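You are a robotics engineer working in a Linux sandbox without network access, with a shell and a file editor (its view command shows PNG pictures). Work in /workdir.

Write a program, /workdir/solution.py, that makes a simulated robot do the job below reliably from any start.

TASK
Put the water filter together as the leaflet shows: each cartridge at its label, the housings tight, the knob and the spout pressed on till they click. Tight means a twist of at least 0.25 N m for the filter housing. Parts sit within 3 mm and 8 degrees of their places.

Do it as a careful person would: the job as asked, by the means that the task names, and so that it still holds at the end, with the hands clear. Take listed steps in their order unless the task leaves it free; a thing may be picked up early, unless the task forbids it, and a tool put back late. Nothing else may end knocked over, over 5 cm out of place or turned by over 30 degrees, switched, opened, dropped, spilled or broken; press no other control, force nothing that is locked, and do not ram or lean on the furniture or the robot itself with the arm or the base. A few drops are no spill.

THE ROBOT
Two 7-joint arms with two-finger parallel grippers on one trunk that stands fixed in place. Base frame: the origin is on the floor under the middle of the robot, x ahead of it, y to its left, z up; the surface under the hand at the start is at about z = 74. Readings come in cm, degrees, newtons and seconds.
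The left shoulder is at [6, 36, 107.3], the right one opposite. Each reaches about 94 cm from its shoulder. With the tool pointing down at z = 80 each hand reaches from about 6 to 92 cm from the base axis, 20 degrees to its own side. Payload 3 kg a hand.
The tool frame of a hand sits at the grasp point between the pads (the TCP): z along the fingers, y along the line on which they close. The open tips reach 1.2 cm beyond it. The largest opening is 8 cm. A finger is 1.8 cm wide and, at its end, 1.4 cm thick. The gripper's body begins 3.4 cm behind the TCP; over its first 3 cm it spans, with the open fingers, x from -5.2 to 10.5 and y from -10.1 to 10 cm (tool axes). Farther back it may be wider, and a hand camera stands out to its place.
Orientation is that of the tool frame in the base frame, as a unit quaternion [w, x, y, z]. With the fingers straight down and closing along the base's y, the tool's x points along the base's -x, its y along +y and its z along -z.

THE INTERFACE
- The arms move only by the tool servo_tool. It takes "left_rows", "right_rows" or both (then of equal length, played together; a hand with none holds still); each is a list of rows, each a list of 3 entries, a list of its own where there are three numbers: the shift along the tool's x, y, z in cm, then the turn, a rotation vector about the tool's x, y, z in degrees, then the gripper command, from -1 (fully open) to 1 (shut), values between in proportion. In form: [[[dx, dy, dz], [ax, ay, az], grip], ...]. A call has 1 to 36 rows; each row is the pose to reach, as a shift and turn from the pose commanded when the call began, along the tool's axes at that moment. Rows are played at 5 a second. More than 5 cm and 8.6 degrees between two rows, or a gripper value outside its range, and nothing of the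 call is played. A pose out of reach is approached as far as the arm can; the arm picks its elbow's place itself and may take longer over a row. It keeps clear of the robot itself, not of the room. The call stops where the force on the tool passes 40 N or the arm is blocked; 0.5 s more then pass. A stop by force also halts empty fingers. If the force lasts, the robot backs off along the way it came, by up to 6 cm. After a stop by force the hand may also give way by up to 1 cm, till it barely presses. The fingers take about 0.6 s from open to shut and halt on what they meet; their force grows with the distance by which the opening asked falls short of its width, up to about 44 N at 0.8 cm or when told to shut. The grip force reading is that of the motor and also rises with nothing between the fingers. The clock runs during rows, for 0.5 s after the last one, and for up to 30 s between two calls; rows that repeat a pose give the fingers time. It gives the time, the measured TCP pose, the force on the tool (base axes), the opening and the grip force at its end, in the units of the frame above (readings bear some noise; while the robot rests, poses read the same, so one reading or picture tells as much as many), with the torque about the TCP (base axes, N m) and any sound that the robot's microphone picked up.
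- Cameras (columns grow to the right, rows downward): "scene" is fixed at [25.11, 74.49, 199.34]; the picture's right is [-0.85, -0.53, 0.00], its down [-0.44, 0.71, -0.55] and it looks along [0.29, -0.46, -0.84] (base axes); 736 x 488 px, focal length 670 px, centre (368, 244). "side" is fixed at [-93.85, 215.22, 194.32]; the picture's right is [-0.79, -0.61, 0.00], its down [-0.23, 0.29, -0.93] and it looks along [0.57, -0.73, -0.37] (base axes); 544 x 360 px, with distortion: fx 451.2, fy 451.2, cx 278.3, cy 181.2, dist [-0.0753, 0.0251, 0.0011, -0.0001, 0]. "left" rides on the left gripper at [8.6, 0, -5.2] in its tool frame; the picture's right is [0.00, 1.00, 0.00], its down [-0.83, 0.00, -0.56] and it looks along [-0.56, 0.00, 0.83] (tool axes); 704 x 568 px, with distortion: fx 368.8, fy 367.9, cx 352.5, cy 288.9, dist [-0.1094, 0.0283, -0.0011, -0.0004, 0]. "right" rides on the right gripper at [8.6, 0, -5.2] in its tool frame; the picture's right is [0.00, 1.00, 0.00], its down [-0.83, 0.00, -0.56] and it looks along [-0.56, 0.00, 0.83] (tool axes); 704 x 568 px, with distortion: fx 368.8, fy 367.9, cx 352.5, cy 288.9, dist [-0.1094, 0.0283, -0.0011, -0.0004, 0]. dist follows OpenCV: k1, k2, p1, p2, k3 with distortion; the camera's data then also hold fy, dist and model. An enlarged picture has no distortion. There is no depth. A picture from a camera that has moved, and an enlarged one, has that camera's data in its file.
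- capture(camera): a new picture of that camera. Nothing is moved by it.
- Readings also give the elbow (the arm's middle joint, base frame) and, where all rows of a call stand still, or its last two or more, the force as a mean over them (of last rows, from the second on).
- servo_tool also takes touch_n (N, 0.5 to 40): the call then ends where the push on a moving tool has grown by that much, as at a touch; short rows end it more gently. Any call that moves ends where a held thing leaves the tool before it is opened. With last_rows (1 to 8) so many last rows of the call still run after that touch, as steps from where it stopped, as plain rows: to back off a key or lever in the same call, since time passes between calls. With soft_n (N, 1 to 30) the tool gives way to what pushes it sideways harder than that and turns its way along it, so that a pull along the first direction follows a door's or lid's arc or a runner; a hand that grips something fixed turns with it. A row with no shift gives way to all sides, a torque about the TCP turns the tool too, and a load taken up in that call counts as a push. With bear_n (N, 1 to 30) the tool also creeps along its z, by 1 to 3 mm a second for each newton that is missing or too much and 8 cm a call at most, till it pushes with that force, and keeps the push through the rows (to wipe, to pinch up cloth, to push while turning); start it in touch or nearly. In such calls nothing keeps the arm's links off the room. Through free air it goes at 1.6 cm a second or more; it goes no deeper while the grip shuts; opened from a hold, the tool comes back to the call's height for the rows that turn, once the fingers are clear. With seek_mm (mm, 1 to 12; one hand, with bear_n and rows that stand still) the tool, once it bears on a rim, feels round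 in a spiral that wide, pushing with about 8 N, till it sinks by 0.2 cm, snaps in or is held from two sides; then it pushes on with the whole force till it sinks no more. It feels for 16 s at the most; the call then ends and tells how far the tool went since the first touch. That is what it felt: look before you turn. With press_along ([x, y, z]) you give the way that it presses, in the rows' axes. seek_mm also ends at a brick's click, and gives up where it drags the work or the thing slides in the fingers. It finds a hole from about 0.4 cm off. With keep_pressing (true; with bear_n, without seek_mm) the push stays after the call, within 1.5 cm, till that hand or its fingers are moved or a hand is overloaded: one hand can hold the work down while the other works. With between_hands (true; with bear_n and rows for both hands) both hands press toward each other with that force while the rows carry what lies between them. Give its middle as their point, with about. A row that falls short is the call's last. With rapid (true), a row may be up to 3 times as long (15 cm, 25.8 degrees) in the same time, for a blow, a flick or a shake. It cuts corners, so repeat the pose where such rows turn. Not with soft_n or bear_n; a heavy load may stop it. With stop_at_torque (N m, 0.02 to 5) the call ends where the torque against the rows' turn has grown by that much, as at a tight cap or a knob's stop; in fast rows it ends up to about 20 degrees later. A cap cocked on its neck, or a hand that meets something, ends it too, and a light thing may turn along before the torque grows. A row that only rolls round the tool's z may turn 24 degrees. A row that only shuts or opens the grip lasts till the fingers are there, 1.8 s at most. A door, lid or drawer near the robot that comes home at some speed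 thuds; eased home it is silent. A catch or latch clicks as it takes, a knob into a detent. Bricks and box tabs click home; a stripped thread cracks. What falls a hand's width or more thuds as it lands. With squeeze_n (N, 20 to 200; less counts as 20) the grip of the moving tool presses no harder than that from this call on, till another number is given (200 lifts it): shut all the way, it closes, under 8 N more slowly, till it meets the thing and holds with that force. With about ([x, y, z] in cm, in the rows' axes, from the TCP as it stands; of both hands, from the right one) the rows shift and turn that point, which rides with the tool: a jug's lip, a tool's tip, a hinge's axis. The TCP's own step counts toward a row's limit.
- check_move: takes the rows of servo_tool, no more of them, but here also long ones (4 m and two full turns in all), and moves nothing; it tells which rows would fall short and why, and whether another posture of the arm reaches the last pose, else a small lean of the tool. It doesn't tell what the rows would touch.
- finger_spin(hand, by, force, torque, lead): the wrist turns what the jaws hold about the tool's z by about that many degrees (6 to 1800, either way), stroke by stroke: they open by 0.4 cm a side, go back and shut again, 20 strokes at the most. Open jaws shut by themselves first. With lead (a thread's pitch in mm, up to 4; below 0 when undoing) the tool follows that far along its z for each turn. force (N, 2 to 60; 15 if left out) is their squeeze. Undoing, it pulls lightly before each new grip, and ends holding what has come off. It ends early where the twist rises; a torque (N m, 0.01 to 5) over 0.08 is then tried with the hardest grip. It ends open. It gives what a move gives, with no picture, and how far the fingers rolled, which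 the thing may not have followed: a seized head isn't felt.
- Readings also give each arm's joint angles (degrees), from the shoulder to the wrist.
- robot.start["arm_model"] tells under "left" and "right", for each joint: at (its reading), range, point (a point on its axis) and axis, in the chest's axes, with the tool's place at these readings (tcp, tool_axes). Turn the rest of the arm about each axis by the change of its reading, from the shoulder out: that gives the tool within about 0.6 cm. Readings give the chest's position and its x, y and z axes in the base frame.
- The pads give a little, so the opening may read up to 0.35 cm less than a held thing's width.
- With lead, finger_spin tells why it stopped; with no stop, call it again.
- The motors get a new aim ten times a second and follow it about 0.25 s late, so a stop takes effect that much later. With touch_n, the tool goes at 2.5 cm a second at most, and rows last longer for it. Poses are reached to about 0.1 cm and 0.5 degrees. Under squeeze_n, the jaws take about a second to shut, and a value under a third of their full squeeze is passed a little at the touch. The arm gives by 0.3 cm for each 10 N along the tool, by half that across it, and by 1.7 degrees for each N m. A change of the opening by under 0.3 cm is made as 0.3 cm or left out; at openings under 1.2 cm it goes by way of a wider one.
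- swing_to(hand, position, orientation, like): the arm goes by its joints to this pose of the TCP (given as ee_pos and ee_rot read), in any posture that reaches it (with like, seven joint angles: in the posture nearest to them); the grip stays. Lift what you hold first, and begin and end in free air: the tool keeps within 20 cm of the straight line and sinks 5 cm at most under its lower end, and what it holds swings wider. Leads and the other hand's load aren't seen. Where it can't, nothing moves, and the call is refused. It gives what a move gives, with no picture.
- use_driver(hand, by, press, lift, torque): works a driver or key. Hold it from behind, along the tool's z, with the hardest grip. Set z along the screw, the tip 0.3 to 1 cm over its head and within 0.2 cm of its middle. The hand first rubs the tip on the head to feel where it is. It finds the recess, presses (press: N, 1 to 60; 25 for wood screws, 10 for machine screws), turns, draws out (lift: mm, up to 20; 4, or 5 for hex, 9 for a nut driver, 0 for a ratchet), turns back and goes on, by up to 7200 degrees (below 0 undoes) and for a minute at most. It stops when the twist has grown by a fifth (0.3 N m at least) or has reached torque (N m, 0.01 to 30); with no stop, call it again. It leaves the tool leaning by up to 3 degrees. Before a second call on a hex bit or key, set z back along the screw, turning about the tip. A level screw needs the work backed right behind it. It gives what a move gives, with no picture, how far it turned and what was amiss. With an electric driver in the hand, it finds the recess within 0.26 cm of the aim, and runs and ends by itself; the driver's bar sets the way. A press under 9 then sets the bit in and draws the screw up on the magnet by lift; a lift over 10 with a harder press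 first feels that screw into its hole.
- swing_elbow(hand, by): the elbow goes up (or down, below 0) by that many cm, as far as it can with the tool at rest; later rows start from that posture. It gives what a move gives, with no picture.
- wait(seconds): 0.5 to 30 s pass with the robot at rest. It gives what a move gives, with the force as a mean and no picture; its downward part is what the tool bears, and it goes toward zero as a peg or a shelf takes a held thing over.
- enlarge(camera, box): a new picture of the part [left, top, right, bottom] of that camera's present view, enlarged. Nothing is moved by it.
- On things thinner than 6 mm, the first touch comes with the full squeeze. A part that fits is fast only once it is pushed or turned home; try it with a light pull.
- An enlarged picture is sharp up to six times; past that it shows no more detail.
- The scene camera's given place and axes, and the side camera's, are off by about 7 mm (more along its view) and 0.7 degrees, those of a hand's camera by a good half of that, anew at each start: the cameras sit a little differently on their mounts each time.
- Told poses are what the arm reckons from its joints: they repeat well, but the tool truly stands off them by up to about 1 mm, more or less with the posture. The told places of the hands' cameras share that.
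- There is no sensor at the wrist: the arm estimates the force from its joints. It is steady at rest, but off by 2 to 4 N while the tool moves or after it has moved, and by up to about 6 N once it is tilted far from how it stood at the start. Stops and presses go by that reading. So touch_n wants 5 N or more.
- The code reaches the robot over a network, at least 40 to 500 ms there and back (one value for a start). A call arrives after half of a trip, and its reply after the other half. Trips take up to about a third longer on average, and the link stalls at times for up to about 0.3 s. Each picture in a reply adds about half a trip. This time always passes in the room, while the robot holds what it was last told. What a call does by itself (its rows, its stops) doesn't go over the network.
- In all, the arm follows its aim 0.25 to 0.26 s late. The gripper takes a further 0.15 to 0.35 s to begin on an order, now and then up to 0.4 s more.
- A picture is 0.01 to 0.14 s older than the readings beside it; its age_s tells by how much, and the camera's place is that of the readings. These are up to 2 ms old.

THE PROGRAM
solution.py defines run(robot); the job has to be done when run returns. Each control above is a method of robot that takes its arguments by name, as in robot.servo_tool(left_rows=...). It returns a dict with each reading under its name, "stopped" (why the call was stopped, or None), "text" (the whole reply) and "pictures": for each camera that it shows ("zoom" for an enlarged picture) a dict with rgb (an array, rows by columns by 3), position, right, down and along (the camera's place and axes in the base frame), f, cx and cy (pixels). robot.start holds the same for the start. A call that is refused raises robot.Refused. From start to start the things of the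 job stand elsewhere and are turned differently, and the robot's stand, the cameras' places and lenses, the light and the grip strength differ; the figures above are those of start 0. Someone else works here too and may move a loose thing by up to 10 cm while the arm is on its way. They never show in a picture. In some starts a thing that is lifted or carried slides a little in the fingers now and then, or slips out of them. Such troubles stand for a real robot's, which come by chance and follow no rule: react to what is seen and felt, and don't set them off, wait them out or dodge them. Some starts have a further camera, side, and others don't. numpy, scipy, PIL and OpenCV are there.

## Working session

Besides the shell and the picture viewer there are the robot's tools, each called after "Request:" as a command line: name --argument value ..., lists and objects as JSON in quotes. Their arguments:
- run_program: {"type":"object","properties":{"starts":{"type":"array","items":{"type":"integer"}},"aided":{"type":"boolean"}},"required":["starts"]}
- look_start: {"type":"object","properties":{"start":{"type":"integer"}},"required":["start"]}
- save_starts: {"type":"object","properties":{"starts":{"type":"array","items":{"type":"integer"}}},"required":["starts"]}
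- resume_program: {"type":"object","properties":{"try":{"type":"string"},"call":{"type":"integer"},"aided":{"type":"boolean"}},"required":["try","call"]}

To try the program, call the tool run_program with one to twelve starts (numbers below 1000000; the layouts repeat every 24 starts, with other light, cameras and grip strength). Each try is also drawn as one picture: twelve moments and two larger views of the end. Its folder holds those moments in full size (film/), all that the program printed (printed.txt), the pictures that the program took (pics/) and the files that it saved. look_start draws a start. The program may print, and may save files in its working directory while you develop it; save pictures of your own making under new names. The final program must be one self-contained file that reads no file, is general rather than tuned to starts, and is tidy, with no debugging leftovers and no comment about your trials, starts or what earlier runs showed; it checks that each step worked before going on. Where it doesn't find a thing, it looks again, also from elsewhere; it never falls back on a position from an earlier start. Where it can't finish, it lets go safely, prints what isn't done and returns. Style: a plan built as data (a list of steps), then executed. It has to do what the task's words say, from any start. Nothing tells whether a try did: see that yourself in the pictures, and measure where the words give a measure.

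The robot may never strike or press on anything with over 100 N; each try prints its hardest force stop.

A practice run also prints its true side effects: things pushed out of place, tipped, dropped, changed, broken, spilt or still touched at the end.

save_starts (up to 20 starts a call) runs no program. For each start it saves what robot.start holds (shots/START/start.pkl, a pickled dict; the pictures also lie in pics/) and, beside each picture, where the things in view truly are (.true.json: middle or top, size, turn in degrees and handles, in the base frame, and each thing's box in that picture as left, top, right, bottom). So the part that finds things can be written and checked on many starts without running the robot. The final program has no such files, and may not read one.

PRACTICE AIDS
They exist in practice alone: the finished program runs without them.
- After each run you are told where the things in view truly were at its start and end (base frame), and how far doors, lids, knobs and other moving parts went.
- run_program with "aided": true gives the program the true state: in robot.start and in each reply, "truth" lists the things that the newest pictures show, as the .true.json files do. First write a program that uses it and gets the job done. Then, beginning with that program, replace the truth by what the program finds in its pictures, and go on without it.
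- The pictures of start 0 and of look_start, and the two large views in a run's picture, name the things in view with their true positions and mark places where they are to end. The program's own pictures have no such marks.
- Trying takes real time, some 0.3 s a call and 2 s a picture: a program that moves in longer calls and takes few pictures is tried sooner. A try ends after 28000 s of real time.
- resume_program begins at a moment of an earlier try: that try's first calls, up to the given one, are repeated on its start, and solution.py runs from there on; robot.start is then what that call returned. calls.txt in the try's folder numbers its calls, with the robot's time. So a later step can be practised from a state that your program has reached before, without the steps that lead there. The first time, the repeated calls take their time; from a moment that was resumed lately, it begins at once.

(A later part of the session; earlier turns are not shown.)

```bash
cd /workdir; cat src/50_parts.py src/60_scene.py
```

```text
# ----------------------------------------------------------------------------------- the parts
# A part's axes: z along its axis, toward the end that is up when it is fitted; from its middle.

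def surface(cylinder):
    ring = cylinder.radius * spokes(12 if cylinder.radius > 1 else 4) @ swing(Z, cylinder.axis).T
    return np.vstack([cylinder.centre + along * cylinder.axis + ring
                      for along in np.linspace(-cylinder.half, cylinder.half, int(cylinder.half * 1.2) + 2)])


@dataclass(eq=False)
class Kind(Shape):
    """A kind of part."""
    radius: float
    half: float
    colour: int                 # what it is spotted by
    anchors: tuple = (0.0,)     # where along its axis that colour is
    hole: float = 0.0           # the radius of a ring's hole
    reversible: bool = False
    holds: tuple = (0.0,)       # where along its axis it may be gripped; the first is for fitting it
    slant: float = 0.0          # how far the fingers may lean from its axis for that
    squeeze: float = 25.0

    @cached_property
    def balls(self):
        """Points on its surface, as balls of no size."""
        return np.pad(np.vstack([surface(solid) for solid in self.solids]), ((0, 0), (0, 1)))


def turned(walls, seams=(), holes=()):
    """The outline of a round part: its walls (radius, low, high), seams between colours, and holes in its ends."""
    def outline(eye):
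        pieces = [flanks(eye, 0 * Z, radius, low, high, int(2 * (high - low)) + 1) for radius, low, high in walls]
        for radius, z in ((walls[0][0], walls[0][1]), (walls[-1][0], walls[-1][2])):
            pieces.append(rim(eye, z * Z, radius, -1 if z * (eye[2] - z) > 0 else 1))
        pieces += [rim(eye, z * Z, radius, 1) for radius, z in seams]
        pieces += [rim(eye, z * Z, radius, count=int(8 + 12 * radius)) for radius, z in holes
                   if np.sign(z) * unit(eye - z * Z)[2] > 0.3]
        return join(pieces)
    return outline


def cartridge(name, colour):
    return Kind(name, skin_of(band(1.85, (-3.7, -2, 0, 2, 3.7), colour, 1), face(4.75, (0.9, 1.6), WHITE, 0.5),
                              face(-4.75, (0.9, 1.6), WHITE, 0.5)),
                turned([(1.88, -4.75, -4.15), (1.85, -4.15, 4.15), (1.88, 4.15, 4.75)], [(1.87, -4.15), (1.87, 4.15)],
                       [(0.55, -4.6), (0.55, 4.6)]),
                [post(-4.75 * Z, 1.9, 9.5)], 1.9, 4.75, colour, anchors=(-2.5, 0, 2.5), reversible=True,
                holds=(3.0, 0.0, -3.0), slant=30)


CARTRIDGES = [cartridge("sediment cartridge", YELLOW), cartridge("carbon cartridge", BLACK),
              cartridge("mineral cartridge", GREEN)]

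HOUSING = Kind("housing",
               skin_of(band(2.8, (4.2, 5.3), BLUE, 1), face(5.65, (1, 2.5), BLUE, 1), face(-5.65, (2.3,), GLASS, 0.2),
                       band(2.6, (-5.2, -3.5, -1, 2), GLASS, 1.2)),
               turned([(2.79, -5.62, 4.0), (2.86, 4.0, 5.3), (2.77, 5.3, 5.6)], [(2.86, 4.0)]),
               [post(-5.62 * Z, 2.9, 11.24)], 2.9, 5.62, BLUE, anchors=(4.75,),
               holds=(4.6, 1.5, -1.5, -4.3), squeeze=35)

KNOB = Kind("knob", skin_of(band(1.35, (-0.8, 0, 0.8), BLUE, 1), face(1.1, (0.7, 1.25), BLUE, 0.7), face(-1.1, (0.8, 1.25), BLUE, 0.7)),
            turned([(1.365, -1.01, 1.0)]), [post(-1.1 * Z, 1.4, 2.2)], 1.4, 1.1, BLUE, holds=(0.9, 0.0), slant=30, squeeze=45)

COLLAR = Kind("collar",
              skin_of(*[face(z, radii, colour, weight) for z in (-0.7, 0.7)
                        for radii, colour, weight in (((1.3, 1.65), PALE, 1), ((0.75,), WOOD, 0.3), ((2.2,), WOOD, 0.7))]),
              turned([(1.78, -0.68, 0.68)], holes=[(radius, z) for radius in (1.11, 1.8) for z in (-0.61, 0.61)]),
              [post(-0.7 * Z, 1.8, 1.4)], 1.8, 0.7, PALE, anchors=(0.7,), hole=1.15, reversible=True,
              holds=(0.9, 0.3), slant=30)

SEAL = Kind("seal", skin_of(face(0.2, (2.55, 2.75), RED, 1), face(-0.2, (2.55, 2.75), RED, 1)),
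            turned([(2.9, -0.13, 0.13)]),
            [post(-0.2 * Z, 2.9, 0.4)], 2.9, 0.2, RED, anchors=(0.2,), hole=2.4, reversible=True,
            holds=(0.55,), slant=20)

SPOUT_LINE = np.array([(0, 0, -8.1), *[(0, -3.6 * (1 - np.cos(a)), 3.9 + 3.6 * np.sin(a)) for a in np.linspace(0, np.pi, 9)],
                       (0, -7.2, 2.4)])


def spout_outline(eye):
    points, tangents = join([segment(start, end, int(2 * length(end - start))) for start, end in zip(SPOUT_LINE, SPOUT_LINE[1:])])
    across = unit(np.cross(eye - points, tangents))
    return join([(points + side * across, 0.7 * tangents) for side in (-0.6, 0.6)])


SPOUT = Kind("spout", None, spout_outline, [rod(start, end, 0.6) for start, end in zip(SPOUT_LINE, SPOUT_LINE[1:])], 0.6, 8.1, PALE,
             holds=(5.6,), slant=20, squeeze=45)


@dataclass(eq=False)
class Thing:
    shape: Shape
    pose: Pose

    def solids(self):
        return [solid.moved(self.pose) for solid in self.shape.solids]

    @property
    def balls(self):
        return np.pad(self.pose.place(self.shape.balls[:, :3]), ((0, 0), (0, 1)))

    @property
    def tilt(self):
        return angle_between(self.pose.R[:, 2], Z)


def seeds(kind, views, solids, low, high):
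    """Places between two corners where the views agree on the kind's colour, the likeliest first."""
    heights = TABLE + (np.arange(0.4, 5.6, 0.55) if kind.hole else np.arange(1, 2 * kind.half + 5, 1.2))
    grid = np.stack(np.meshgrid(np.arange(low[0], high[0], 0.5), np.arange(low[1], high[1], 0.5), heights, indexing="ij"), -1)
    total, looks = np.zeros((2, *grid.shape[:3]), np.float32)
    for view in views:
        shares, seen = view.shades(grid.astype(np.float32), kind.colour)
        total += shares * seen
        looks += seen
    off = np.hypot(*np.mgrid[-4:4.1:0.5, -4:4.1:0.5])
    zones = [(off < 1.1, 1)]
    if kind.hole:
        zones = [((kind.hole < off) & (off < kind.radius), 1), (abs(off - kind.radius - 0.6) < 0.3, -0.7), (off < kind.hole - 0.4, -0.3)]
    votes = cv2.filter2D(total / (looks + 0.7), -1, sum(weight * zone / zone.sum() for zone, weight in zones))
    points, votes = grid[votes > 0.15], votes[votes > 0.15]
    for solid in solids:
        free = solid.distance(points) > -0.2
        points, votes = points[free], votes[free]
    while len(points):
        seed = points[votes.argmax()]
        yield seed
        apart = length((points - seed) * (1, 1, 0.6)) > 2.2
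        points, votes = points[apart], votes[apart]


def rating(kind, views, solids):
    """Rates poses by their likeness, less for being sunk into things or afloat over them."""
    def rate(poses):
        gap = clearances(*carried(poses, kind.balls), solids).min(1, initial=5)
        return likeness(poses, kind.skin, views)[0] - 0.3 * np.maximum(-gap - 0.25, 0) - 0.15 * np.maximum(gap - 0.3, 0)
    return rate


def refit(kind, pose, views, solids):
    """The pose fitted to the part's edges, and the share of them found; less if it neither stands nor lies level."""
    tilting = min(12 / kind.half, 12)
    pose, share = fit_outline(pose, kind.outline, views, (0.6, 0.6, 0.6, tilting, tilting, FIXED), (0.5, 0.4, 0.3, 0.2, 0.15), solids)
    axis = pose.R[:, 2] * (-1 if kind.reversible and pose.R[2, 2] < 0 else 1)
    flat = unit(axis * (1, 1, 0))
    standing = (np.eye(3) if axis[2] > 0 else DOWN, kind.half, (0.3, 0.3, FIXED, FIXED, FIXED, FIXED))
    lying = (np.stack([np.cross(Z, flat), Z, flat], 1), kind.radius - 0.05, (0.3, FIXED, 0.3, FIXED, tilting, FIXED))
    for (R, height, spread), floor in product((standing, lying), (TABLE, BOARD_TOP, PEG_SHOULDER, BASE_TOP)):
        if angle_between(axis, R[:, 2]) < 3 + 0.8 * tilting and abs(floor + height - pose.p[2]) < 0.4:
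            rested = fit_outline(Pose(np.append(pose.p[:2], floor + height), R), kind.outline, views, spread, (0.3, 0.2, 0.15), solids)
            if rested[1] > share - 0.15:
                return rested
    return Pose(pose.p, swing(Z, axis)), share - 0.15


def hollow_end(pose, views, solids):
    """Which end of the knob shows its dark hole: 1 the upper, -1 the lower."""
    hollow = {}
    for end in (1, -1):
        contrasts = [(0.25, 0.05)]
        for view in views:
            points = pose.place(np.vstack([0.15 * spokes(6), 0.9 * spokes(12)]) + end * KNOB.half * Z)
            tones, seen = view.tones(points)
            facing = end * pose.R[:, 2] @ unit(view.pose.p - pose.p)
            if seen.all() and facing > 0.25 and unhidden(points, view.pose.p, solids).all():
                contrasts.append((np.median(tones[6:, 2]) - tones[:6, 2].mean(), facing ** 2))
        values, weights = np.array(contrasts).T
        hollow[end] = np.average(values, weights=weights)
    return max(hollow, key=hollow.get)


def judged(kind, pose, views, solids):
    """The pose refitted, and its quality: over 1 for a part that is plainly there."""
    pose, share = refit(kind, pose, views, solids)
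    if kind is KNOB and hollow_end(pose, views, solids) > 0:
        pose = Pose(pose.p, pose.R @ DOWN)
    return pose, share + rating(kind, views, solids)(stack([pose]))[0]


def search(kind, views, solids, low, high):
    """The pose and quality of the likeliest part of this kind between two corners."""
    axes = [Z] if kind.hole else [Z, -Z] + [heading(angle) for angle in range(0, 360, 15)]
    resting = np.array([swing(Z, axis) for axis in axes])
    tilting = min(30 / kind.half, 15)
    best = (None, 0.0)
    for seed in islice(seeds(kind, views, solids, low, high), 8):
        near = [solid for solid in solids if solid.distance(seed) < 2 * kind.half + 5]
        seeing = sorted((view for view in views if view.shows(view.project(seed))), key=lambda view: length(view.pose.p - seed))[:6]
        rate = rating(kind, seeing, near)
        starts = [Pose(seed + rise * Z - anchor * R[:, 2], R) for rise in (-1, 0, 1) for anchor in kind.anchors for R in resting]
        ratings, tried = rate(stack(starts)), []
        for k in np.argsort(-ratings):
            if len(tried) < 4 and ratings[k] > 0.15 and all(angle_between(starts[k].R[:, 2], axis) > 35 for axis in tried):
                tried.append(starts[k].R[:, 2])
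                pose, score = climb(starts[k], rate, (0.6, 0.6, 0.6, tilting, tilting, 0))
                if score > max(0.45, best[1] - 0.8):
                    best = max(best, judged(kind, pose, seeing, solids), key=lambda found: found[1])
        if best[1] > 1.45:
            break
    return best


# ----------------------------------------------------------------------------------- the scene

ON_LEVEL = (0.6, 0.6, FIXED, FIXED, FIXED, 3)
PLAIN = 1.15
STOCK = [HOUSING] * 3 + CARTRIDGES + [KNOB, SPOUT, COLLAR] + [SEAL] * 3


class Scene:
    """Where things are. The poses of fitted parts are in the base's axes."""

    def __init__(self):
        self.fixtures = {}
        self.loose = []
        self.fitted = []

    @property
    def base(self):
        return self.fixtures[BASE]

    def parts(self, without=None):
        fitted = [Thing(part.shape, self.base.times(part.pose)) for part in self.fitted if part is not without]
        return fitted + [part for part in self.loose if part is not without]

    def solids(self, without=None):
        things = [Thing(shape, pose) for shape, pose in self.fixtures.items()] + self.parts(without)
        return [solid for thing in things for solid in thing.solids()]

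    def masked(self, views, without=None):
        """The views with all other parts set aside."""
        bodies = [surface(part.solids()[-1]) for part in self.parts(without)]
        return [view.without(bodies) for view in views]

    def spot_base(self, views):
        pose, score = spot(BASE.skin, views, lattice(np.arange(48, 92, 1), np.arange(-28, 24, 1.5), (BASE_TOP,)), np.arange(-135, -44, 6))
        if score < 0.6:
            raise Setback("the base is not in sight")
        self.fixtures[BASE] = pose

    def track_base(self, views, solids):
        pose, share = fit_outline(self.base, BASE.outline, views, ON_LEVEL, (0.7, 0.5, 0.3, 0.2, 0.12, 0.1), solids)
        if share < 0.55:
            raise Setback("the base is not where it was")
        self.fixtures[BASE] = pose

    def read_labels(self, views):
        """The cartridge that belongs on each neck, by its label's colour."""
        def share(kind, label):
            shares, seen = join([view.shades(self.base.place(label + frame(3.3, 0.7, 0.5)), kind.colour) for view in views])
            return shares[seen].mean()

        return max(permutations(CARTRIDGES), key=lambda kinds: sum(map(share, kinds, LABELS)))

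    def find_fixtures(self, views):
        x, y, _ = self.base.p
        for shape, xs, ys, z, yaws in (
                (ROOM, np.arange(90, 130, 1), np.arange(-90, -40, 1), TABLE, [0]),
                (LEAFLET, np.arange(x + 5, x + 35, 1.5), np.arange(y - 20, y + 20, 2), TABLE, np.arange(-110, -69, 5)),
                (SEAL_BOARD, np.arange(48, 92, 2), np.arange(y + 15, y + 55, 2), BOARD_TOP, np.arange(-130, -49, 10)),
                (SPOUT_BOARD, np.arange(48, 92, 2), np.arange(y - 55, y - 15, 2), BOARD_TOP, np.arange(-130, -49, 10))):
            pose, score = spot(shape.skin, views, lattice(xs, ys, (z,)), yaws)
            if score < 0.6:
                raise Setback(f"the {shape.name} is not in sight")
            self.fixtures[shape] = pose

    def refit_fixtures(self, views):
        for shape in (LEAFLET, SEAL_BOARD, SPOUT_BOARD):
            self.fixtures[shape] = fit_outline(self.fixtures[shape], shape.outline, views, ON_LEVEL, (1, 0.7, 0.5, 0.3))[0]

    def find_parts(self, views):
        """Finds all parts that are not fitted."""
        self.loose, wanted = [], list(STOCK)
        for part in self.fitted:
            wanted.remove(part.shape)
        for kind in wanted:
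            pose, quality = self.find(kind, self.masked(views), self.solids(), (30, self.fixtures[ROOM].p[1]), (self.fixtures[ROOM].p[0], 66))
            if quality > PLAIN - 0.15:
                self.loose.append(Thing(kind, pose))

    def find(self, kind, views, solids, low, high):
        if kind is not SPOUT:
            return search(kind, views, solids, low, high)
        board = self.fixtures[SPOUT_BOARD]
        return judged_spout(Pose(board.place(HOLDER + SPOUT.half * Z), board.R), views, solids)

    def track(self, part, views):
        """Finds a part again at or near its place."""
        views, solids = self.masked(views, part), self.solids(part)
        if part.shape is SPOUT:
            pose, quality = judged_spout(part.pose, views, solids)
        else:
            pose, quality = max(judged(part.shape, part.pose, views, solids),
                                search(part.shape, views, solids, part.pose.p - 6, part.pose.p + 6), key=lambda found: found[1])
        if quality < PLAIN:
            raise Setback(f"the {part.shape.name} is not where it was")
        part.pose = pose

    def confirm(self, part, view):
        """Corrects a part's place by a picture from just above it."""
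        kind, views, solids = part.shape, self.masked([view], part), self.solids(part)
        spread = (0.3, 0.3, FIXED, FIXED, FIXED, 4 if kind is SPOUT or 20 < part.tilt < 160 else FIXED)
        pose, share = fit_outline(part.pose, kind.outline, views, spread, (0.5, 0.35, 0.25, 0.15, 0.1), solids, axes=np.eye(3))
        if share < 0.3 or length(pose.p - part.pose.p) > 0.7:
            raise Setback(f"the {kind.name} is not where it was")
        part.pose = pose

    def see_held(self, arm, view):
        """Corrects how the held part sits between the fingers."""
        kind, start = arm.held.shape, arm.pose.times(arm.held.pose)
        pose, share = fit_outline(start, kind.outline, [view], (0.4, 0.03, 0.4, FIXED, 5, FIXED), (0.6, 0.45, 0.3, 0.2, 0.12, 0.1), axes=arm.pose.R)
        if share < 0.3:
            raise Setback(f"the {kind.name} is not seen in the fingers")
        arm.held.pose = arm.pose.inverse().times(pose)

    def check_seat(self, part, views):
        kind, seat = part.shape, self.base.times(part.pose)
        pose, share = fit_outline(seat, kind.outline, views, (0.3, 0.3, 0.4, 5, 5, 8 if kind is SPOUT else FIXED),
                                  (0.5, 0.4, 0.3, 0.2, 0.15, 0.1), self.solids())
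        if share < 0.3 or length(pose.p - seat.p) > 0.3 or length(turn_vector(seat.R.T @ pose.R)) > 8:
            raise Setback(f"the {kind.name} does not sit at its place")


def at_rest(kind, pose):
    """The pose in which a part comes to rest on the table when it is let go of in this one."""
    axis = pose.R[:, 2]
    if abs(axis[2]) > 0.7:
        return Pose(np.append(pose.p[:2], TABLE + kind.half), swing(Z, np.sign(axis[2]) * Z))
    return Pose(np.append(pose.p[:2], TABLE + kind.radius), swing(Z, unit(axis * (1, 1, 0))))


def judged_spout(pose, views, solids):
    pose, share = fit_outline(pose, SPOUT.outline, views, (0.4, 0.4, 0.2, 2, 2, 10), (0.6, 0.5, 0.4, 0.3, 0.2, 0.15), solids)
    return pose, 0.85 + share
```

```bash
cd /workdir; cat src/70_planning.py src/80_fitting.py src/90_job.py
```

```text
# ------------------------------------------------------------------------------------ planning

RISES = (0, 2.5, 6)
TWISTS = np.arange(0, 360, 7.5)


class Move(NamedTuple):
    """One arm takes a part at one pose of its tool and lets go of it at another."""
    cost: float
    arm: Arm
    part: Thing
    pick: Pose
    put: Pose
    final: bool


def opening_for(kind):
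    return min(FULL_OPENING, 2 * kind.radius + (0.9 if kind is SEAL else 1.4))


def about_z(pose, twists):
    """The stack of this pose turned about z by each angle."""
    turns = turn(np.outer(twists, Z))
    return Pose(turns @ pose.p, turns @ pose.R)


def grips(kind, final):
    """Poses of the tool in the part's axes that keep the hand's body off the part."""
    pitches = np.arange(-180, 180, 10)
    options = product(pitches[abs(pitches) <= kind.slant], kind.holds[:1], (0,)) if final or kind is SEAL else product(
        pitches, kind.holds, (0, 0.5, 0.9) if kind.half < 2 else (0,))
    poses = [Pose(hold * Z, tool_axes(0, pitch)).nudged(np.array([0, 0, -back, 0, 0, 0])) for pitch, hold, back in options
             if hold * np.cos(np.radians(pitch)) + back < max(1.0, 2 * kind.half)]
    if 1 < kind.half < 2 and not final:
        poses += [Pose(-0.3 * X, np.stack([Y, Z, X], 1))]
    return [pose for pose in poses if kind is SPOUT or clearances(*carried(stack([pose]), BODY_BALLS), kind.solids).min() > -0.1]


def best_picks(arm, part, options, solids):
    """For each grip that the arm can take: its cost, the grip and the tool's pose; the cheapest first."""
    kind = part.shape
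    ends = [part.pose, Pose(part.pose.p, part.pose.R @ DOWN)][:1 + kind.reversible]
    twists = np.array([0.0, 180]) if kind is SPOUT else TWISTS
    found = []
    for end, (number, grip) in product(ends, enumerate(options)):
        local = about_z(grip, twists)
        places, turns = end.place(local.p), end.R @ local.R
        for k in np.flatnonzero((turns[:, 2, 2] < -0.45) & (abs(turns[:, 2, 1]) < 0.52)):
            found.append((number, k, Pose(places[k], turns[k])))
    if not found:
        return []
    poses = stack([pose for _, _, pose in found])
    costs = arm.strain(poses, solids, opening_for(kind), RISES) + 6 * abs(poses.R[:, 2, 1])
    costs += (arm.chain.twist(poses) / 120) ** 2
    best = {}
    for k in np.argsort(costs):
        number, twist, pose = found[k]
        if costs[k] < np.inf:
            grip = Pose(*(each[twist] for each in about_z(options[number], twists))) if kind is SPOUT else options[number]
            best.setdefault((number, twist if kind is SPOUT else 0), (costs[k], grip, pose))
    return list(best.values())


def fittings(arm, kind, grip, seat, solids):
    """The tool's poses that put a part so gripped at its seat, and their costs; the camera should face the labels."""
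    local = about_z(grip, [0] if kind is SPOUT else TWISTS)
    poses = Pose(seat.place(local.p), seat.R @ local.R)
    return poses, arm.strain(poses, solids, opening_for(kind) - 0.5, RISES) + 1.5 * (1 + poses.R[:, :, 0] @ seat.R[:, 1])


def stagings(arm, kind, grip, places, solids):
    """The tool's poses that set a part so gripped on the table, standing if that can be, and their costs."""
    slack = 26 if kind.half < 2 else 2
    poses, costs = [], []
    for lean in range(-70, 71, 10):
        part = Pose(0 * Z, tool_axes(0, lean)).times(grip.inverse())
        tilt = angle_between(part.R[:, 2], Z)
        tilt = min(tilt, 180 - tilt) if kind.reversible else tilt
        if min(tilt, abs(tilt - 90)) <= slack and (tilt < 45 or not kind.hole):
            height = TABLE - part.place(kind.balls[:, :3])[:, 2].min()
            for place, twist in product(places, TWISTS[::2]):
                poses.append(Pose(np.append(place[:2], height) - turn(twist * Z) @ (part.p * (1, 1, 0)), tool_axes(twist, lean)))
                crosswise = abs((turn(twist * Z) @ part.R[:, 2])[0])
                costs.append(place[2] + (tilt / 10 if tilt < 45 else 12 + abs(tilt - 90) / 10 + 3 * crosswise))
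    if not poses:
        return None, np.array([np.inf])
    poses = stack(poses)
    return poses, arm.strain(poses, solids, opening_for(kind), RISES[::2]) + costs + (arm.chain.twist(poses) / 150) ** 2


def free_places(scene, part):
    """A few roomy places on the table for both arms to reach: x, y and a cost."""
    places = lattice(np.arange(42, 56, 3), np.arange(-16, 17, 4), (TABLE + 1.5,))
    room = np.min([gaps for solid in scene.solids(part) if (gaps := solid.distance(places)).max() > 2], 0)
    places[:, 2] = 6 * ramp(room, 12, 5) + length(places[:, :2] - (48, 0)) / 12
    return places[np.argsort(places[:, 2] + 99 * (room < 4.5))[:2]]


def moves(scene, arms, parts, seat, final):
    """The best moves of these parts to the seat, or else to a better place on the table; the cheapest first."""
    found = []
    for arm, part in product(arms, parts):
        kind, solids = part.shape, scene.solids(part)
        places, cheapest = free_places(scene, part), np.inf
        for cost, grip, pick in best_picks(arm, part, grips(kind, final), solids):
            if cost < cheapest - 1:
                puts, costs = fittings(arm, kind, grip, seat, solids) if final else stagings(arm, kind, grip, places, solids)
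                k = costs.argmin()
                if costs[k] < np.inf:
                    found.append(Move(cost + costs[k], arm, part, pick, Pose(puts.p[k], puts.R[k]), final))
                    cheapest = min(cheapest, found[-1].cost)
    return sorted(found, key=lambda move: move.cost)


def viewpoints(arm, points, solids, hiding, count):
    """Poses from which the arm's camera sees these points well, from different sides."""
    target = points.mean(0)
    options = lattice((21, 27, 35, 45), np.arange(-90, 136, 22.5), (15, 30, 45))
    poses = stack([viewpoint(target, *option) for option in options])
    eyes = poses.p + poses.R @ CAMERA_PLACE
    costs = arm.strain(poses, solids, FULL_OPENING) + options[:, 0] / 6 + abs(options[:, 2] - 32) / 20 + (options[:, 1] / 90) ** 2
    costs[clearances(*carried(poses, finger_balls(FULL_OPENING)), solids).min(1) < 2.5] = np.inf
    for k in np.flatnonzero(costs < np.inf):
        costs[k] += 10 * (1 - unhidden(points, eyes[k], hiding).mean())
    chosen = []
    while len(chosen) < count and costs.min() < np.inf:
        k = costs.argmin()
        chosen.append(Pose(poses.p[k], poses.R[k]))
        costs = costs + 8 * ramp(angle_between(eyes - target, eyes[k] - target), 42, 10)
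    return chosen


# ---------------------------------------------------------------------- what the hands do close up

def take_firmly(arm, kind):
    arm.grip(0, squeeze_n=kind.squeeze)
    arm.pause()
    if not 2 * min(kind.radius, kind.half) - 0.6 < arm.width < 2 * kind.radius + 0.3:
        raise Setback(f"the fingers missed the {kind.name}")


def take_lightly(arm, kind):
    """Closes just so far that the soft ring is held and stays round."""
    opening = 2 * kind.radius - 0.04
    for _ in range(10):
        arm.grip(opening)
        arm.pause()
        force = arm.read("gripper_force")
        if 0.3 <= force <= 2.2 and abs(arm.width - opening) < 0.15:
            return
        opening += 0.012 if force > 1 else -0.015
        arm.grip(opening + 0.6)
    raise Setback(f"the {kind.name} could not be held")


def downward(arm):
    return (arm.pose.R.T @ -Z).tolist()


def lower(arm, goal):
    """Lowers the tool toward goal and a little beyond, till it touches; gives its height over goal."""
    arm.line(goal.shifted(-0.5 * Z), step=0.4, touch_n=6)
    check_hold(arm)
    return arm.pose.p[2] - goal.p[2]


def check_hold(arm):
    if "left the tool" in (arm.reply["stopped"] or "") and arm.held.shape is not SEAL or arm.width < 0.5:
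        raise Setback(f"the {arm.held.shape.name} slipped out of the fingers")


def slip_on(arm, goal):
    """Lowers the held part onto or into its place, feeling for the way where it meets a rim."""
    for _ in range(3):
        if lower(arm, goal) < 0.4:
            return
        arm.play([arm.pose] * 4, bear_n=8, seek_mm=4, press_along=downward(arm))
        goal = Pose(np.append(arm.pose.p[:2], goal.p[2]), goal.R)
    raise Setback(f"the {arm.held.shape.name} does not go on")


def lay_round(arm, goal):
    arm.line(goal, step=0.4)


def screw_on(arm, goal):
    slip_on(arm, goal)
    for _ in range(4):
        arm.reply = arm.robot.finger_spin(hand=arm.name, by=720, force=25, torque=0.4, lead=3)
        arm.opening = arm.width
        if "rose to the torque" in arm.reply["text"]:
            return
    raise Setback("the housing does not get tight")


def press_on(arm, goal):
    slip_on(arm, goal)
    for force in (25, 30):
        arm.play([arm.pose] * 15, bear_n=force, press_along=downward(arm))
        if "heard" in arm.reply["text"]:
            return
    raise Setback(f"the {arm.held.shape.name} does not click")


class Step(NamedTuple):
    """One part to fit. Heights are counted from its seat, where its middle ends in the base's axes."""
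    name: str
    kind: Kind          # None for the cartridge that the label at this seat asks for
    seat: np.ndarray
    entry: float        # the height at which it is just clear of what it goes on
    rest: float         # the height to which it is lowered
    fit: Callable


PLAN = [
    *[Step(f"seal round neck {k + 1}", SEAL, NECKS[k] + 0.2 * Z, 2.8, 0.55, lay_round) for k in (2, 1, 0)],
    *[Step(f"cartridge at label {k + 1}", None, NECKS[k] + 4.75 * Z, 2.8, 0, slip_on) for k in (0, 1, 2)],
    *[Step(f"housing tight on neck {k + 1}", HOUSING, NECKS[k] + 6.05 * Z, 9.1, 0.75, screw_on) for k in (0, 1, 2)],
    Step("knob clicked on its stem", KNOB, STEM + 1.1 * Z, 1.6, 0.3, press_on),
    Step("collar over the socket", COLLAR, SOCKET + 0.7 * Z, 2.2, 0.1, slip_on),
    Step("spout clicked into the socket", SPOUT, SOCKET + 7.8 * Z, 2.5, 0.3, press_on),
]


# ------------------------------------------------------------------------------------- the job

ATTEMPTS = 10
UNSEEN = [block((30, -200, 0), (200, 200, 92)), block((76, -200, 0), (200, 200, 101)), block((-100, -200, 0), (200, -52, 300))]
CLUTTER = block((30, -200, 0), (200, 200, 87))

# For the left hand, and mirrored for the right: a target from the base's middle, distance, twist and slant.
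SURVEY = [((0, 30, -2), 48, 0, 20), ((2, 36, -2), 45, 45, 32), ((2, 20, -2), 45, -35, 30), ((11, 30, -2), 40, 0, 18),
          ((-18, 20, -2), 45, 0, 8)]
CALIBRATION = [((-2.5, 2, 0), *way) for way in ((36, 0, 20), (27, -50, 35), (28, 35, 35), (20, 0, 30), (22, -20, 12), (30, -85, 28))]


class Job:
    def __init__(self, robot):
        self.arms = [Arm(robot, name) for name in ("left", "right")]
        self.scene = Scene()
        self.cartridges = None

    def park(self, arm, solids):
        place = Pose(np.array([36.0, arm.side * 38, 108]), DOWN)
        if length(arm.pose.p - place.p) > 1:
            arm.opening = FULL_OPENING
            arm.travel(place, solids)

    def make_room(self, arm, solids):
        for other in self.arms:
            if other is not arm:
                self.park(other, solids)

    def tour(self, arm, poses, solids):
        """The views from those of these poses that the arm gets to."""
        self.make_room(arm, solids)
        views = []
        for pose in poses:
            try:
                arm.travel(pose, solids)
            except Setback:
                continue
            views.append(arm.look())
        return views

    def round_base(self, arm, ways):
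        return [viewpoint(self.scene.base.p + np.multiply(target, (1, arm.side, 1)), distance, arm.side * twist, slant)
                for target, distance, twist, slant in ways]

    def survey(self):
        """Looks over the whole table with both hands and finds everything anew."""
        scene, views = self.scene, []
        for arm in self.arms:
            views += self.tour(arm, [viewpoint(np.array([68, 4 * arm.side, BASE_TOP]), 46, 0, 25)], UNSEEN)
            scene.spot_base(views)
            views += self.tour(arm, self.round_base(arm, SURVEY), UNSEEN)
        scene.find_fixtures(views)
        if self.cartridges is None:
            for arm in reversed(self.arms):
                self.calibrate(arm)
            for view in views:
                view.update()
        scene.track_base(scene.masked(views), [])
        scene.refit_fixtures(views)
        scene.find_parts(views)

    def calibrate(self, arm):
        """Finds how the hand's camera sits, from the base's labels seen from several sides."""
        scene = self.scene
        spout = Thing(SPOUT, scene.fixtures[SPOUT_BOARD].times(level(*HOLDER + SPOUT.half * Z)))
        views = self.tour(arm, self.round_base(arm, CALIBRATION), scene.solids() + spout.solids() + [CLUTTER])
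        pose, share = fit_outline(scene.base, BASE.outline, views, (1, 1, 0.03, FIXED, FIXED, 3),
                                  (1.2, 1, 0.7, 0.5, 0.3, 0.2, 0.12, 0.1), calibrate=True)
        if len(views) < 4 or share < 0.6:
            raise Setback(f"the {arm.name} camera could not be calibrated")
        scene.fixtures[BASE], self.labels = Pose(np.append(pose.p[:2], BASE_TOP), pose.R), scene.read_labels(views)
        if arm is self.arms[0]:
            self.cartridges = self.labels

    def inspect(self, arm, thing, without):
        """Two close views of a part, from different sides."""
        poses = viewpoints(arm, thing.balls[::3, :3], self.scene.solids(), self.scene.solids(without), 2)
        return self.tour(arm, poses, self.scene.solids())

    def choose(self, step, arms, parts):
        """The best next move: straight to the seat if that can be, else to a better place."""
        seat = self.scene.base.times(level(*step.seat + step.rest * Z))
        found = moves(self.scene, arms, parts, seat, True) or moves(self.scene, arms, parts, seat, False)
        if not found:
            raise Setback(f"no {step.kind.name} can be taken")
        return found[0]

    def take(self, move):
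        """Goes to the part, sees that it is still there, grips it and lifts it."""
        arm, part, scene = move.arm, move.part, self.scene
        kind, grip = part.shape, part.pose.inverse().times(move.pick)
        arm.opening = opening_for(kind)
        arm.travel(move.pick.shifted(RISES[-1] * way_up(move.pick.R)), scene.solids())
        scene.confirm(part, arm.look())
        pick = part.pose.times(grip)
        if not arm.line(pick.shifted(1.5 * way_up(pick.R)), step=0.5, touch_n=9) or not arm.line(pick, step=0.4, touch_n=7):
            raise Setback(f"the fingers met something on their way to the {kind.name}")
        arm.settle(pick)
        (take_lightly if kind is SEAL else take_firmly)(arm, kind)
        held = arm.pose.inverse().times(part.pose)
        arm.held = Thing(kind, held.shifted(-held.p[1] * Y))
        scene.loose.remove(part)
        arm.line(pick.shifted((4.5 if kind is SPOUT else 2.5) * way_up(pick.R)), step=0.5)
        check_hold(arm)

    def aim(self, arm, put, target):
        """The tool's pose near put that brings the held part's axis and middle to target's."""
        axis = put.R @ arm.held.pose.R[:, 2]
        R = swing(axis, np.sign(axis @ target.R[:, 2]) * target.R[:, 2]) @ put.R
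        return Pose(target.p - R @ arm.held.pose.p, R)

    def fit(self, move, step):
        """Carries the held part over its seat, lines it up by a picture of both, and fits it."""
        arm, scene = move.arm, self.scene
        put = scene.base.inverse().times(move.put)
        seat, hover = level(*step.seat + step.rest * Z), (step.entry - step.rest + 1.5) * Z
        goal = scene.base.times(self.aim(arm, put, seat))
        arm.travel(goal.shifted(hover), scene.solids(), step=2.5)
        for _ in range(4):
            view = arm.look()
            scene.see_held(arm, view)
            scene.track_base([view.without([arm.pose.place(arm.held.balls[:, :3])])] if not step.kind.hole else [view], scene.solids())
            goal = scene.base.times(self.aim(arm, put, seat))
            off = length(goal.shifted(hover).p - arm.pose.p)
            arm.line(goal.shifted(hover), step=1)
            if off < 0.4:
                break
        arm.settle(goal.shifted(hover))
        step.fit(arm, goal)
        self.let_go(arm, hover[2] + 2)

    def set_down(self, move):
        """Sets the held part on the table, to be taken anew."""
        arm, scene = move.arm, self.scene
        target = move.put.times(move.pick.inverse()).times(move.part.pose)
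        arm.travel(move.put.shifted(3 * Z), scene.solids(), step=2.5)
        scene.see_held(arm, arm.look())
        goal = self.aim(arm, move.put, target)
        arm.line(goal.shifted(1.5 * Z), step=1)
        lower(arm, goal)
        scene.loose.append(Thing(move.part.shape, at_rest(move.part.shape, arm.pose.times(arm.held.pose))))
        self.let_go(arm, RISES[-1])

    def let_go(self, arm, rise):
        opening, arm.held = opening_for(arm.held.shape) - 0.3, None
        arm.grip(max(opening, arm.width))
        arm.line(arm.pose.shifted(rise * way_up(arm.pose.R)), step=1.2)

    def check(self, arm, step):
        """Sees that the part is at its seat."""
        scene = self.scene
        part = Thing(step.kind, level(*step.seat))
        scene.fitted.append(part)
        seen = Thing(step.kind, scene.base.times(part.pose))
        views = self.inspect(arm, seen, part)
        scene.fitted.remove(part)
        scene.track_base(scene.masked(views), scene.solids() + seen.solids())
        scene.check_seat(part, views)
        scene.fitted.append(part)

    def attempt(self, step):
        """Makes one move with the step's part; tells whether that fitted it."""
        scene = self.scene
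        move = self.choose(step, self.arms, [part for part in scene.loose if part.shape is step.kind])
        scene.track(move.part, self.inspect(move.arm, move.part, move.part))
        move = self.choose(step, [move.arm], [move.part])
        self.take(move)
        if not move.final:
            self.set_down(move)
            return False
        self.fit(move, step)
        self.check(move.arm, step)
        return True

    def recover(self):
        for arm in self.arms:
            if arm.held:
                self.let_go(arm, 4)
            elif arm.pose.p[2] < 92:
                arm.grip(min(arm.width + 1.2, FULL_OPENING))
                arm.line(arm.pose.shifted(4 * way_up(arm.pose.R)), step=1.2)

    def carry_out(self, step):
        lost = self.cartridges is None
        for _ in range(ATTEMPTS):
            try:
                if lost:
                    self.survey()
                    lost = False
                if step.kind is None:
                    step = step._replace(kind=self.cartridges[np.argmin(length(np.array(NECKS) - step.seat))])
                if self.attempt(step):
                    return True
            except Setback as setback:
                print(f"{step.name}: {setback}")
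                self.recover()
                lost = True
        return False


def run(robot):
    job = Job(robot)
    for number, step in enumerate(PLAN):
        if not job.carry_out(step):
            print("Not done:", "; ".join(step.name for step in PLAN[number:]))
            break
    for arm in job.arms:
        job.park(arm, job.scene.solids())
```

```bash
cd /workdir; cat dev/log.py dev/lax.py dev/t_block.py build.sh; cat exp/live.py exp/t10.py exp/data.py; ls runs; ls
```

```text
# ===== development logging =====
import time as _time, pickle as _pickle, traceback as _tb, os as _os, builtins as _b
np.set_printoptions(precision=2, suppress=True, linewidth=200)
_LOG = open('log.txt', 'w'); _S = dict(clock=0, n=0, calls=0, truth={}, meta=[], job=None, quiet=0); _T0 = _time.time()
_NAMES = {'housing': 'filter housing', 'knob': 'flow knob', 'collar': 'spout collar', 'seal': 'housing seal', 'spout': 'swivel spout', 'base': 'filter base'}
def log(*a): _b.print('%5.0f c%-4d' % (_S['clock'], _S['calls']), *a, file=_LOG); _LOG.flush()
def print(*a): log('!!!', *a); _b.print(*a)
def _true(name, p):
    c = [t for t in _S['truth'].get(_NAMES.get(name, name), [])]
    if not c: return ''
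    t = min(c, key=lambda t: length(np.array(t['centre']) - p))
    return 'TRUE d %s tilt %s yaw %s' % (np.array(t['centre']) - p, t.get('tilt'), t.get('yaw'))
class _Robot:
    def __init__(s, r): s._r = r; s.start = r.start; s.Refused = r.Refused
    def __getattr__(s, name):
        def call(**k):
            r = getattr(s._r, name)(**k); _S['calls'] += 1; _S['clock'] = r.get('clock', _S['clock'])
            if r.get('truth'):
                T = {}
                for t in r['truth']: T.setdefault(t['name'], []).append(t)
                _S['truth'].update(T)
            if name in ('servo_tool', 'finger_spin', 'wait'):
                opts = {a: (np.round(b, 2).tolist() if a == 'press_along' else b) for a, b in k.items() if not a.endswith('rows')}
                h = k.get('hand') or ('left' if 'left_rows' in k else 'right' if 'right_rows' in k else _S.get('h', 'left')); _S['h'] = h
                extra = [l for l in r['text'].split('\n') if any(w in l for w in ('heard', 'since the', 'reach', 'rolled', 'short'))]
                if opts and name != 'wait' or r['stopped'] or extra or r[h + '_gripper_force'] > .25 and name == 'wait':
                    log('    ', name[:5], h[0], opts, np.array(r[h + '_ee_pos']), 'F', r[h + '_force'], 'w', r[h + '_gripper_width'], 'gf', r[h + '_gripper_force'], (r['stopped'] or '')[:90], *[e[:150] for e in extra])
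            return r
        return call
def _wrap(owner, name, before=None, after=None):
    f = getattr(owner, name) if not isinstance(owner, dict) else owner[name]
    def g(*a, **k):
        if before: before(*a, **k)
        t = _time.process_time(); r = f(*a, **k)
        if after: after(r, _time.process_time() - t, *a, **k)
        return r
    if isinstance(owner, dict): owner[name] = g
    else: setattr(owner, name, g)
def _looked(v, t, arm):
    v.number = _S['calls']; j = _S['job']
    _S['meta'].append(dict(call=v.number, hand=arm.name, told=tuple(v.told), f=v.focal, middle=v.middle, pose=tuple(arm.pose), width=arm.width, mount=arm.mount.copy(), white=arm.white,
        held=arm.held and (arm.held.shape.name, tuple(arm.held.pose)), truth=dict(_S['truth']), tag=_S.get('tag'),
        fixtures={k.name: tuple(p) for k, p in j.scene.fixtures.items()}, loose=[(p.shape.name, tuple(p.pose)) for p in j.scene.loose], fitted=[(p.shape.name, tuple(p.pose)) for p in j.scene.fitted]))
    _pickle.dump(_S['meta'], open('meta.pkl', 'wb'))
_wrap(Arm, 'look', after=_looked)
def _draw(tag, views, pose, outline):
    for v in views[:2]:
        im = np.clip((v.rgb - 5) * (200 / np.percentile(v.rgb, 98)), 0, 255).astype('u1'); im[v.open == 0] = im[v.open == 0] * .8
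        for q in v.project(pose.place(outline(pose.local(v.pose.p))[0])):
            if abs(q).max() < 3000: cv2.circle(im, (int(q[0] * 16), int(q[1] * 16)), 18, (255, 0, 255), -1, cv2.LINE_AA, 4)
        cv2.putText(im, '%d %s' % (v.number, tag), (5, 25), 0, .8, (255, 255, 0), 2)
        cv2.imwrite('d%04d_%s.jpg' % (v.number, tag), im[:, :, ::-1])
def _fitted(r, t, pose, outline, views, spread, reaches, *a, **k):
    caller = _tb.extract_stack(limit=4)[-3].name
    if caller in ('refit', 'refit_fixtures'): return
    name = next((s.name for s in [BASE, *STOCK] if s.outline is outline), '?'); R = k.get('axes', np.eye(3))
    log('  fit', caller, name, [v.number for v in views[:3]], 'share %.2f' % r[1], 'moved', (r[0].p - pose.p) @ R, turn_vector(r[0].R @ pose.R.T) @ R, 'at', r[0].p, _true(name, r[0].place((0, -3.6, 0) if name == 'spout' else (0, 0, 0))),
        ('yaw %.1f' % bearing(r[0].R[:, 0])) if name in ('base', 'spout') else '')
    if len(views) < 3: _draw(caller + '_' + name.split()[0], views, r[0], outline)
_wrap(globals(), 'fit_outline', after=_fitted)
def _parts(r, t, scene, views):
    log('parts (%.0f s cpu, total %.0f)' % (t, _time.process_time()))
    for p in scene.loose: log('    ', p.shape.name, p.pose.p, 'tilt %.0f' % p.tilt, _true(p.shape.name, p.pose.p))
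_wrap(Scene, 'find_parts', after=_parts)
def _tracked(r, t, scene, p, views):
    log('  track', p.shape.name, p.pose.p, 'tilt %.0f' % p.tilt, _true(p.shape.name, p.pose.p), '%.1fs' % t); _draw('track', views, p.pose, p.shape.outline)
_wrap(Scene, 'track', after=_tracked)
def _chosen(m, t, *a):
    f = lambda p: 'tw %d lean %d' % (m.arm.chain.twist(p), angle_between(p.R[:, 2], -Z))
    log('  move', 'FINAL' if m.final else 'stage', m.arm.name, m.part.shape.name, m.part.pose.p, 'cost %.1f pick[%s] put[%s]' % (m.cost, f(m.pick), f(m.put)), m.put.p, '%.1fs' % t)
_wrap(Job, 'choose', after=_chosen)
_wrap(Job, 'carry_out', before=lambda j, s: (log('=====', s.name, 'real %.0f cpu %.0f' % (_time.time() - _T0, _time.process_time())), _S.update(tag=s.name)))
_wrap(Job, '__init__', after=lambda r, t, j, robot: _S.update(job=j))
_wrap(Job, 'calibrate', after=lambda r, t, j, arm: log('mount', arm.name, arm.mount))
_travel = Arm.travel
def _travel_logged(arm, *a, **k):
    try: return _travel(arm, *a, **k)
    except Setback as e: log('  travel failed:', e); raise
Arm.travel = _travel_logged
_run = run
def run(robot):
    try: _run(_Robot(robot))
    except BaseException: log(_tb.format_exc()); raise
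    finally: log('END real %.0f cpu %.0f' % (_time.time() - _T0, _time.process_time()))

ATTEMPTS = 4
_check_seat = Scene.check_seat
def _lax(scene, part, views):
    try: _check_seat(scene, part, views)
    except Setback as e: log('LAX', e)
Scene.check_seat = _lax
def run(robot):
    np.set_printoptions(precision=0,suppress=True,linewidth=200)
    S=robot.start
    a=Arm(robot,'right'); a.opening=a.width; s0=a.pose
    def show(t):
        pts,ax,room=a.chain.solve(stack([a.pose]))
        print(t,a.reply['clock'],'q',np.array(a.read('joint angles')),'e',np.array(a.read('elbow')),'chain',pts[0,3],room,a.reply['stopped'] or '')
    def park(): a.reply=robot.swing_to(hand='right',position=[36,-38,108],orientation=[0,0,1,0],like=[0,-47,0,158,0,69,0])
    a.line(a.pose.shifted(3*Z)); 
    for fix in (0,1):
      for t0,t1,p0,p1 in ((90,74,-40,50),(-90,-90,40,-50)):
        park(); print('--',fix,t0,t1)
        g0=Pose(np.array([48,4.,93.]),tool_axes(t0,p0)); g1=Pose(np.array([48,0.,96.]),tool_axes(t1,p1))
        a.play(a.along([a.pose,g0],4,7.5)); show('pick')
        P=a.along([a.pose,g1],4,7.5)
        for k in range(0,len(P),4):
            a.play(P[k:k+4]); show('  ')
            if fix: a.reply=robot.swing_elbow(hand='right',by=10); show('    up')
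        a.line(a.pose.shifted(3*Z))
    park()
#!/bin/bash
# usage: build.sh [dev tail files]
cd /workdir; cat src/*.py > lib.py; cat lib.py "$@" > solution.py
import sys,glob,pickle; sys.path.insert(0,'/workdir')
from lib import *
from data import sheet
np.set_printoptions(precision=2,suppress=True,linewidth=190)
K={k.name:k for k in [HOUSING,KNOB,COLLAR,SEAL,BASE,ROOM,LEAFLET,SEAL_BOARD,SPOUT_BOARD,SPOUT]+CARTRIDGES}
NAMES={'housing':'filter housing','knob':'flow knob','collar':'spout collar','seal':'housing seal','spout':'swivel spout'}
class A: pass
class Run:
    def __init__(s,name):
        s.d=glob.glob('/workdir/runs/'+name)[0]; M=pickle.load(open(s.d+'/meta.pkl','rb'))
        F=sorted(glob.glob(s.d+'/pics/*_zoom.png'),key=lambda f:int(f.split('/')[-1].split('_')[0]))[-len(M):]
        for m,f in zip(M,F): m['file']=f
        s.M={m['call']:m for m in M}; s.mount={m['hand']:m['mount'] for m in M}
    def view(s,c):
        m=s.M[c]; a=A(); a.name=m['hand']; a.mount=s.mount[a.name].copy(); a.white=m['white']; a.pose=Pose(*m['pose']); a.width=m['width']
        a.held=m['held'] and Thing(K[m['held'][0]],Pose(*m['held'][1]))
        p,R=m['told']; rgb=np.ascontiguousarray(cv2.imread(m['file'])[:,:,::-1])
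        v=View(dict(right=R[:,0],down=R[:,1],along=R[:,2],position=p,f=m['f'],cx=m['middle'][0]+.5,cy=m['middle'][1]+.5,rgb=rgb),a); v.raw=rgb; v.meta=m; v.number=c; return v
    def scene(s,c):
        m=s.M[c]; sc=Scene(); sc.fixtures={K[n]:Pose(*p) for n,p in m['fixtures'].items()}
        sc.loose=[Thing(K[n],Pose(*p)) for n,p in m['loose']]; sc.fitted=[Thing(K[n],Pose(*p)) for n,p in m['fitted']]; return sc
def crop(v,items,R,n=600,c=None):
    c=items[0][1].p if c is None else c; q=v.project(c); r=R*v.focal/length(c-v.pose.p); k=r/(n/2); T=np.array([[k,0,q[0]-r],[0,k,q[1]-r]])
    im=cv2.warpAffine(v.raw,T,(n,n),flags=cv2.WARP_INVERSE_MAP|cv2.INTER_CUBIC); im=np.clip(im*(200/np.percentile(im,98)),0,255).astype('u1')
    for kind,pose in items:
        for p in (v.project(pose.place(kind.outline(pose.local(v.pose.p))[0]))-q+r)/k:
            if abs(p).max()<5000: cv2.circle(im,(int(p[0]*16),int(p[1]*16)),22,(255,0,255),-1,cv2.LINE_AA,4)
    cv2.putText(im,str(v.number),(5,22),0,.7,(255,255,0),2)
    return im
from t7 import *
import time
class FR: pass
SEATS={'seal':(NECKS[1]+.2*Z),'housing':NECKS[0]+6.8*Z,'knob':STEM+1.1*Z,'collar':SOCKET+.7*Z,'spout':SOCKET+8.1*Z}
def show(m):
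    f=lambda p:'tw %4d lean %2d'%(m.arm.chain.twist(p),angle_between(p.R[:,2],-Z))
    part=m.put.times(m.pick.inverse()).times(m.part.pose)
    return '%s %s cost %.1f pick[%s] put[%s] at %s tilt %d'%('FINAL' if m.final else 'stage',m.arm.name,m.cost,f(m.pick),f(m.put),part.p.round(),angle_between(part.R[:,2],Z))
for s in map(int,sys.argv[1:]):
    r=FR(); r.start=pickle.load(open(f'/workdir/shots/{s-24}/start.pkl','rb')); arms=[Arm(r,'left'),Arm(r,'right')]
    W=world(s); sc=Scene(); sc.fixtures={w.shape:w.pose for w in sorted(W[:5],key=lambda w:w.shape is not ROOM)}; sc.loose=W[5:]; print(s,sc.base.p)
    for kind,seats in ((SEAL,[n+.75*Z for n in NECKS[::-1]]),*[(c,[n+4.75*Z]) for c,n in zip(CARTRIDGES,NECKS)],(HOUSING,[n+6.8*Z for n in NECKS]),(KNOB,[STEM+1.1*Z]),(COLLAR,[SOCKET+.7*Z]),(SPOUT,[SOCKET+8.1*Z])):
        for st in seats:
            seat=Pose(sc.base.place(st),sc.base.R); t=time.time(); out=[]
            for k in range(4):
                parts=[p for p in sc.loose if p.shape is kind]
                M=moves(sc,arms,parts,seat,True) or moves(sc,arms,parts,seat,False)
                if not M: out.append('NONE '+str([p.pose.p.round() for p in parts])); part=parts[0]; break
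                m=M[0]; part=m.part; out.append(show(m))
                if m.final: break
                p=m.put.times(m.pick.inverse()).times(part.pose); a=p.R[:,2]
                part.pose=level(*p.p[:2],74+kind.half) if abs(a[2])>.7 else Pose(np.append(p.p[:2],74+kind.radius),swing(Z,unit(a*(1,1,0))))
            sc.loose.remove(part); sc.fitted.append(Thing(kind,level(*st)))
            print('  %-8s %.1fs'%(kind.name[:8],time.time()-t),'\n                 '.join(out))
import pickle,glob,cv2,numpy as np
def load(s,run='013'):
    d=f'/workdir/runs/{run}_start{s}'; M=pickle.load(open(d+'/meta.pkl','rb')); F=sorted(glob.glob(d+'/pics/*_zoom.png'),key=lambda f:int(f.split('/')[-1].split('_')[0]))
    assert len(M)==len(F),(len(M),len(F))
    for m,f in zip(M,F): m['file']=f
    return M
def pic(m): return dict(m['pic'],rgb=np.ascontiguousarray(cv2.imread(m['file'])[:,:,::-1]))
def truth(M):
    T={}
    for m in M:
        for t in m['truth']:
            k=[k for k in T if k[0]==t['name'] and np.linalg.norm(np.array(T[k]['centre'])-t['centre'])<2.5]
            T[k[0] if k else (t['name'],len(T))]=t
    return list(T.values())
def sheet(ims,out,cols,w):
    ims=[cv2.resize(i,(w,int(ims[0].shape[0]*w/ims[0].shape[1])),interpolation=cv2.INTER_AREA) for i in ims]
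    while len(ims)%cols: ims.append(ims[0]*0)
    cv2.imwrite(out,np.vstack([np.hstack(ims[j:j+cols]) for j in range(0,len(ims),cols)])[:,:,::-1])
import sys; sys.path.insert(0,'/workdir')
from lib import *
np.set_printoptions(precision=2,suppress=True,linewidth=170)
class FakeArm:
    def __init__(s,name): s.name=name; s.mount=np.zeros(6); s.white=np.zeros(3,'f4')
def view(m,arm):
    arm.pose=Pose(*m['pose']); arm.width=m['width']; v=View(pic(m),arm); v.meta=m; return v
def draw(v,items,mask=True):
    im=pic(v.meta)['rgb'].copy()
    if mask: im[v.open==0]//=2
    for pose,outline in items:
        for q in v.project(pose.place(outline(pose.local(v.pose.p))[0])):
            if abs(q).max()<3000: cv2.circle(im,(int(q[0]*16),int(q[1]*16)),14,(255,0,255),-1,cv2.LINE_AA,4)
    return im
def scene(s,tags=None):
    M=load(s); CAL=pickle.load(open('/workdir/exp/cal.pkl','rb')); A={}
    for h in('left','right'):
        A[h]=FakeArm(h); A[h].mount,A[h].white,b=CAL[s,h]
    return [view(m,A[m['hand']]) for m in M if tags is None or m['tag'].split()[0] in tags],truth(M),Pose(*b)
002_start0
003_start3
004_start3
005_start3
006_start3
006_start6
006_start8
007_start6
008_start10
008_start7
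009_start7
009_start8
010_start7
010_start8
011_start7
011_start8
012_start6
012_start7
012_start8
013_start24
013_start25
013_start26
013_start27
013_start28
013_start29
013_start30
013_start31
013_start32
013_start33
013_start34
013_start35
014_start27
014_start30
014_start31
014_start32
015_start30
016_start30
017_start30
build.sh
dev
exp
lib.py
m.py
pics
runs
shots
solution.py
src
start0
v
```

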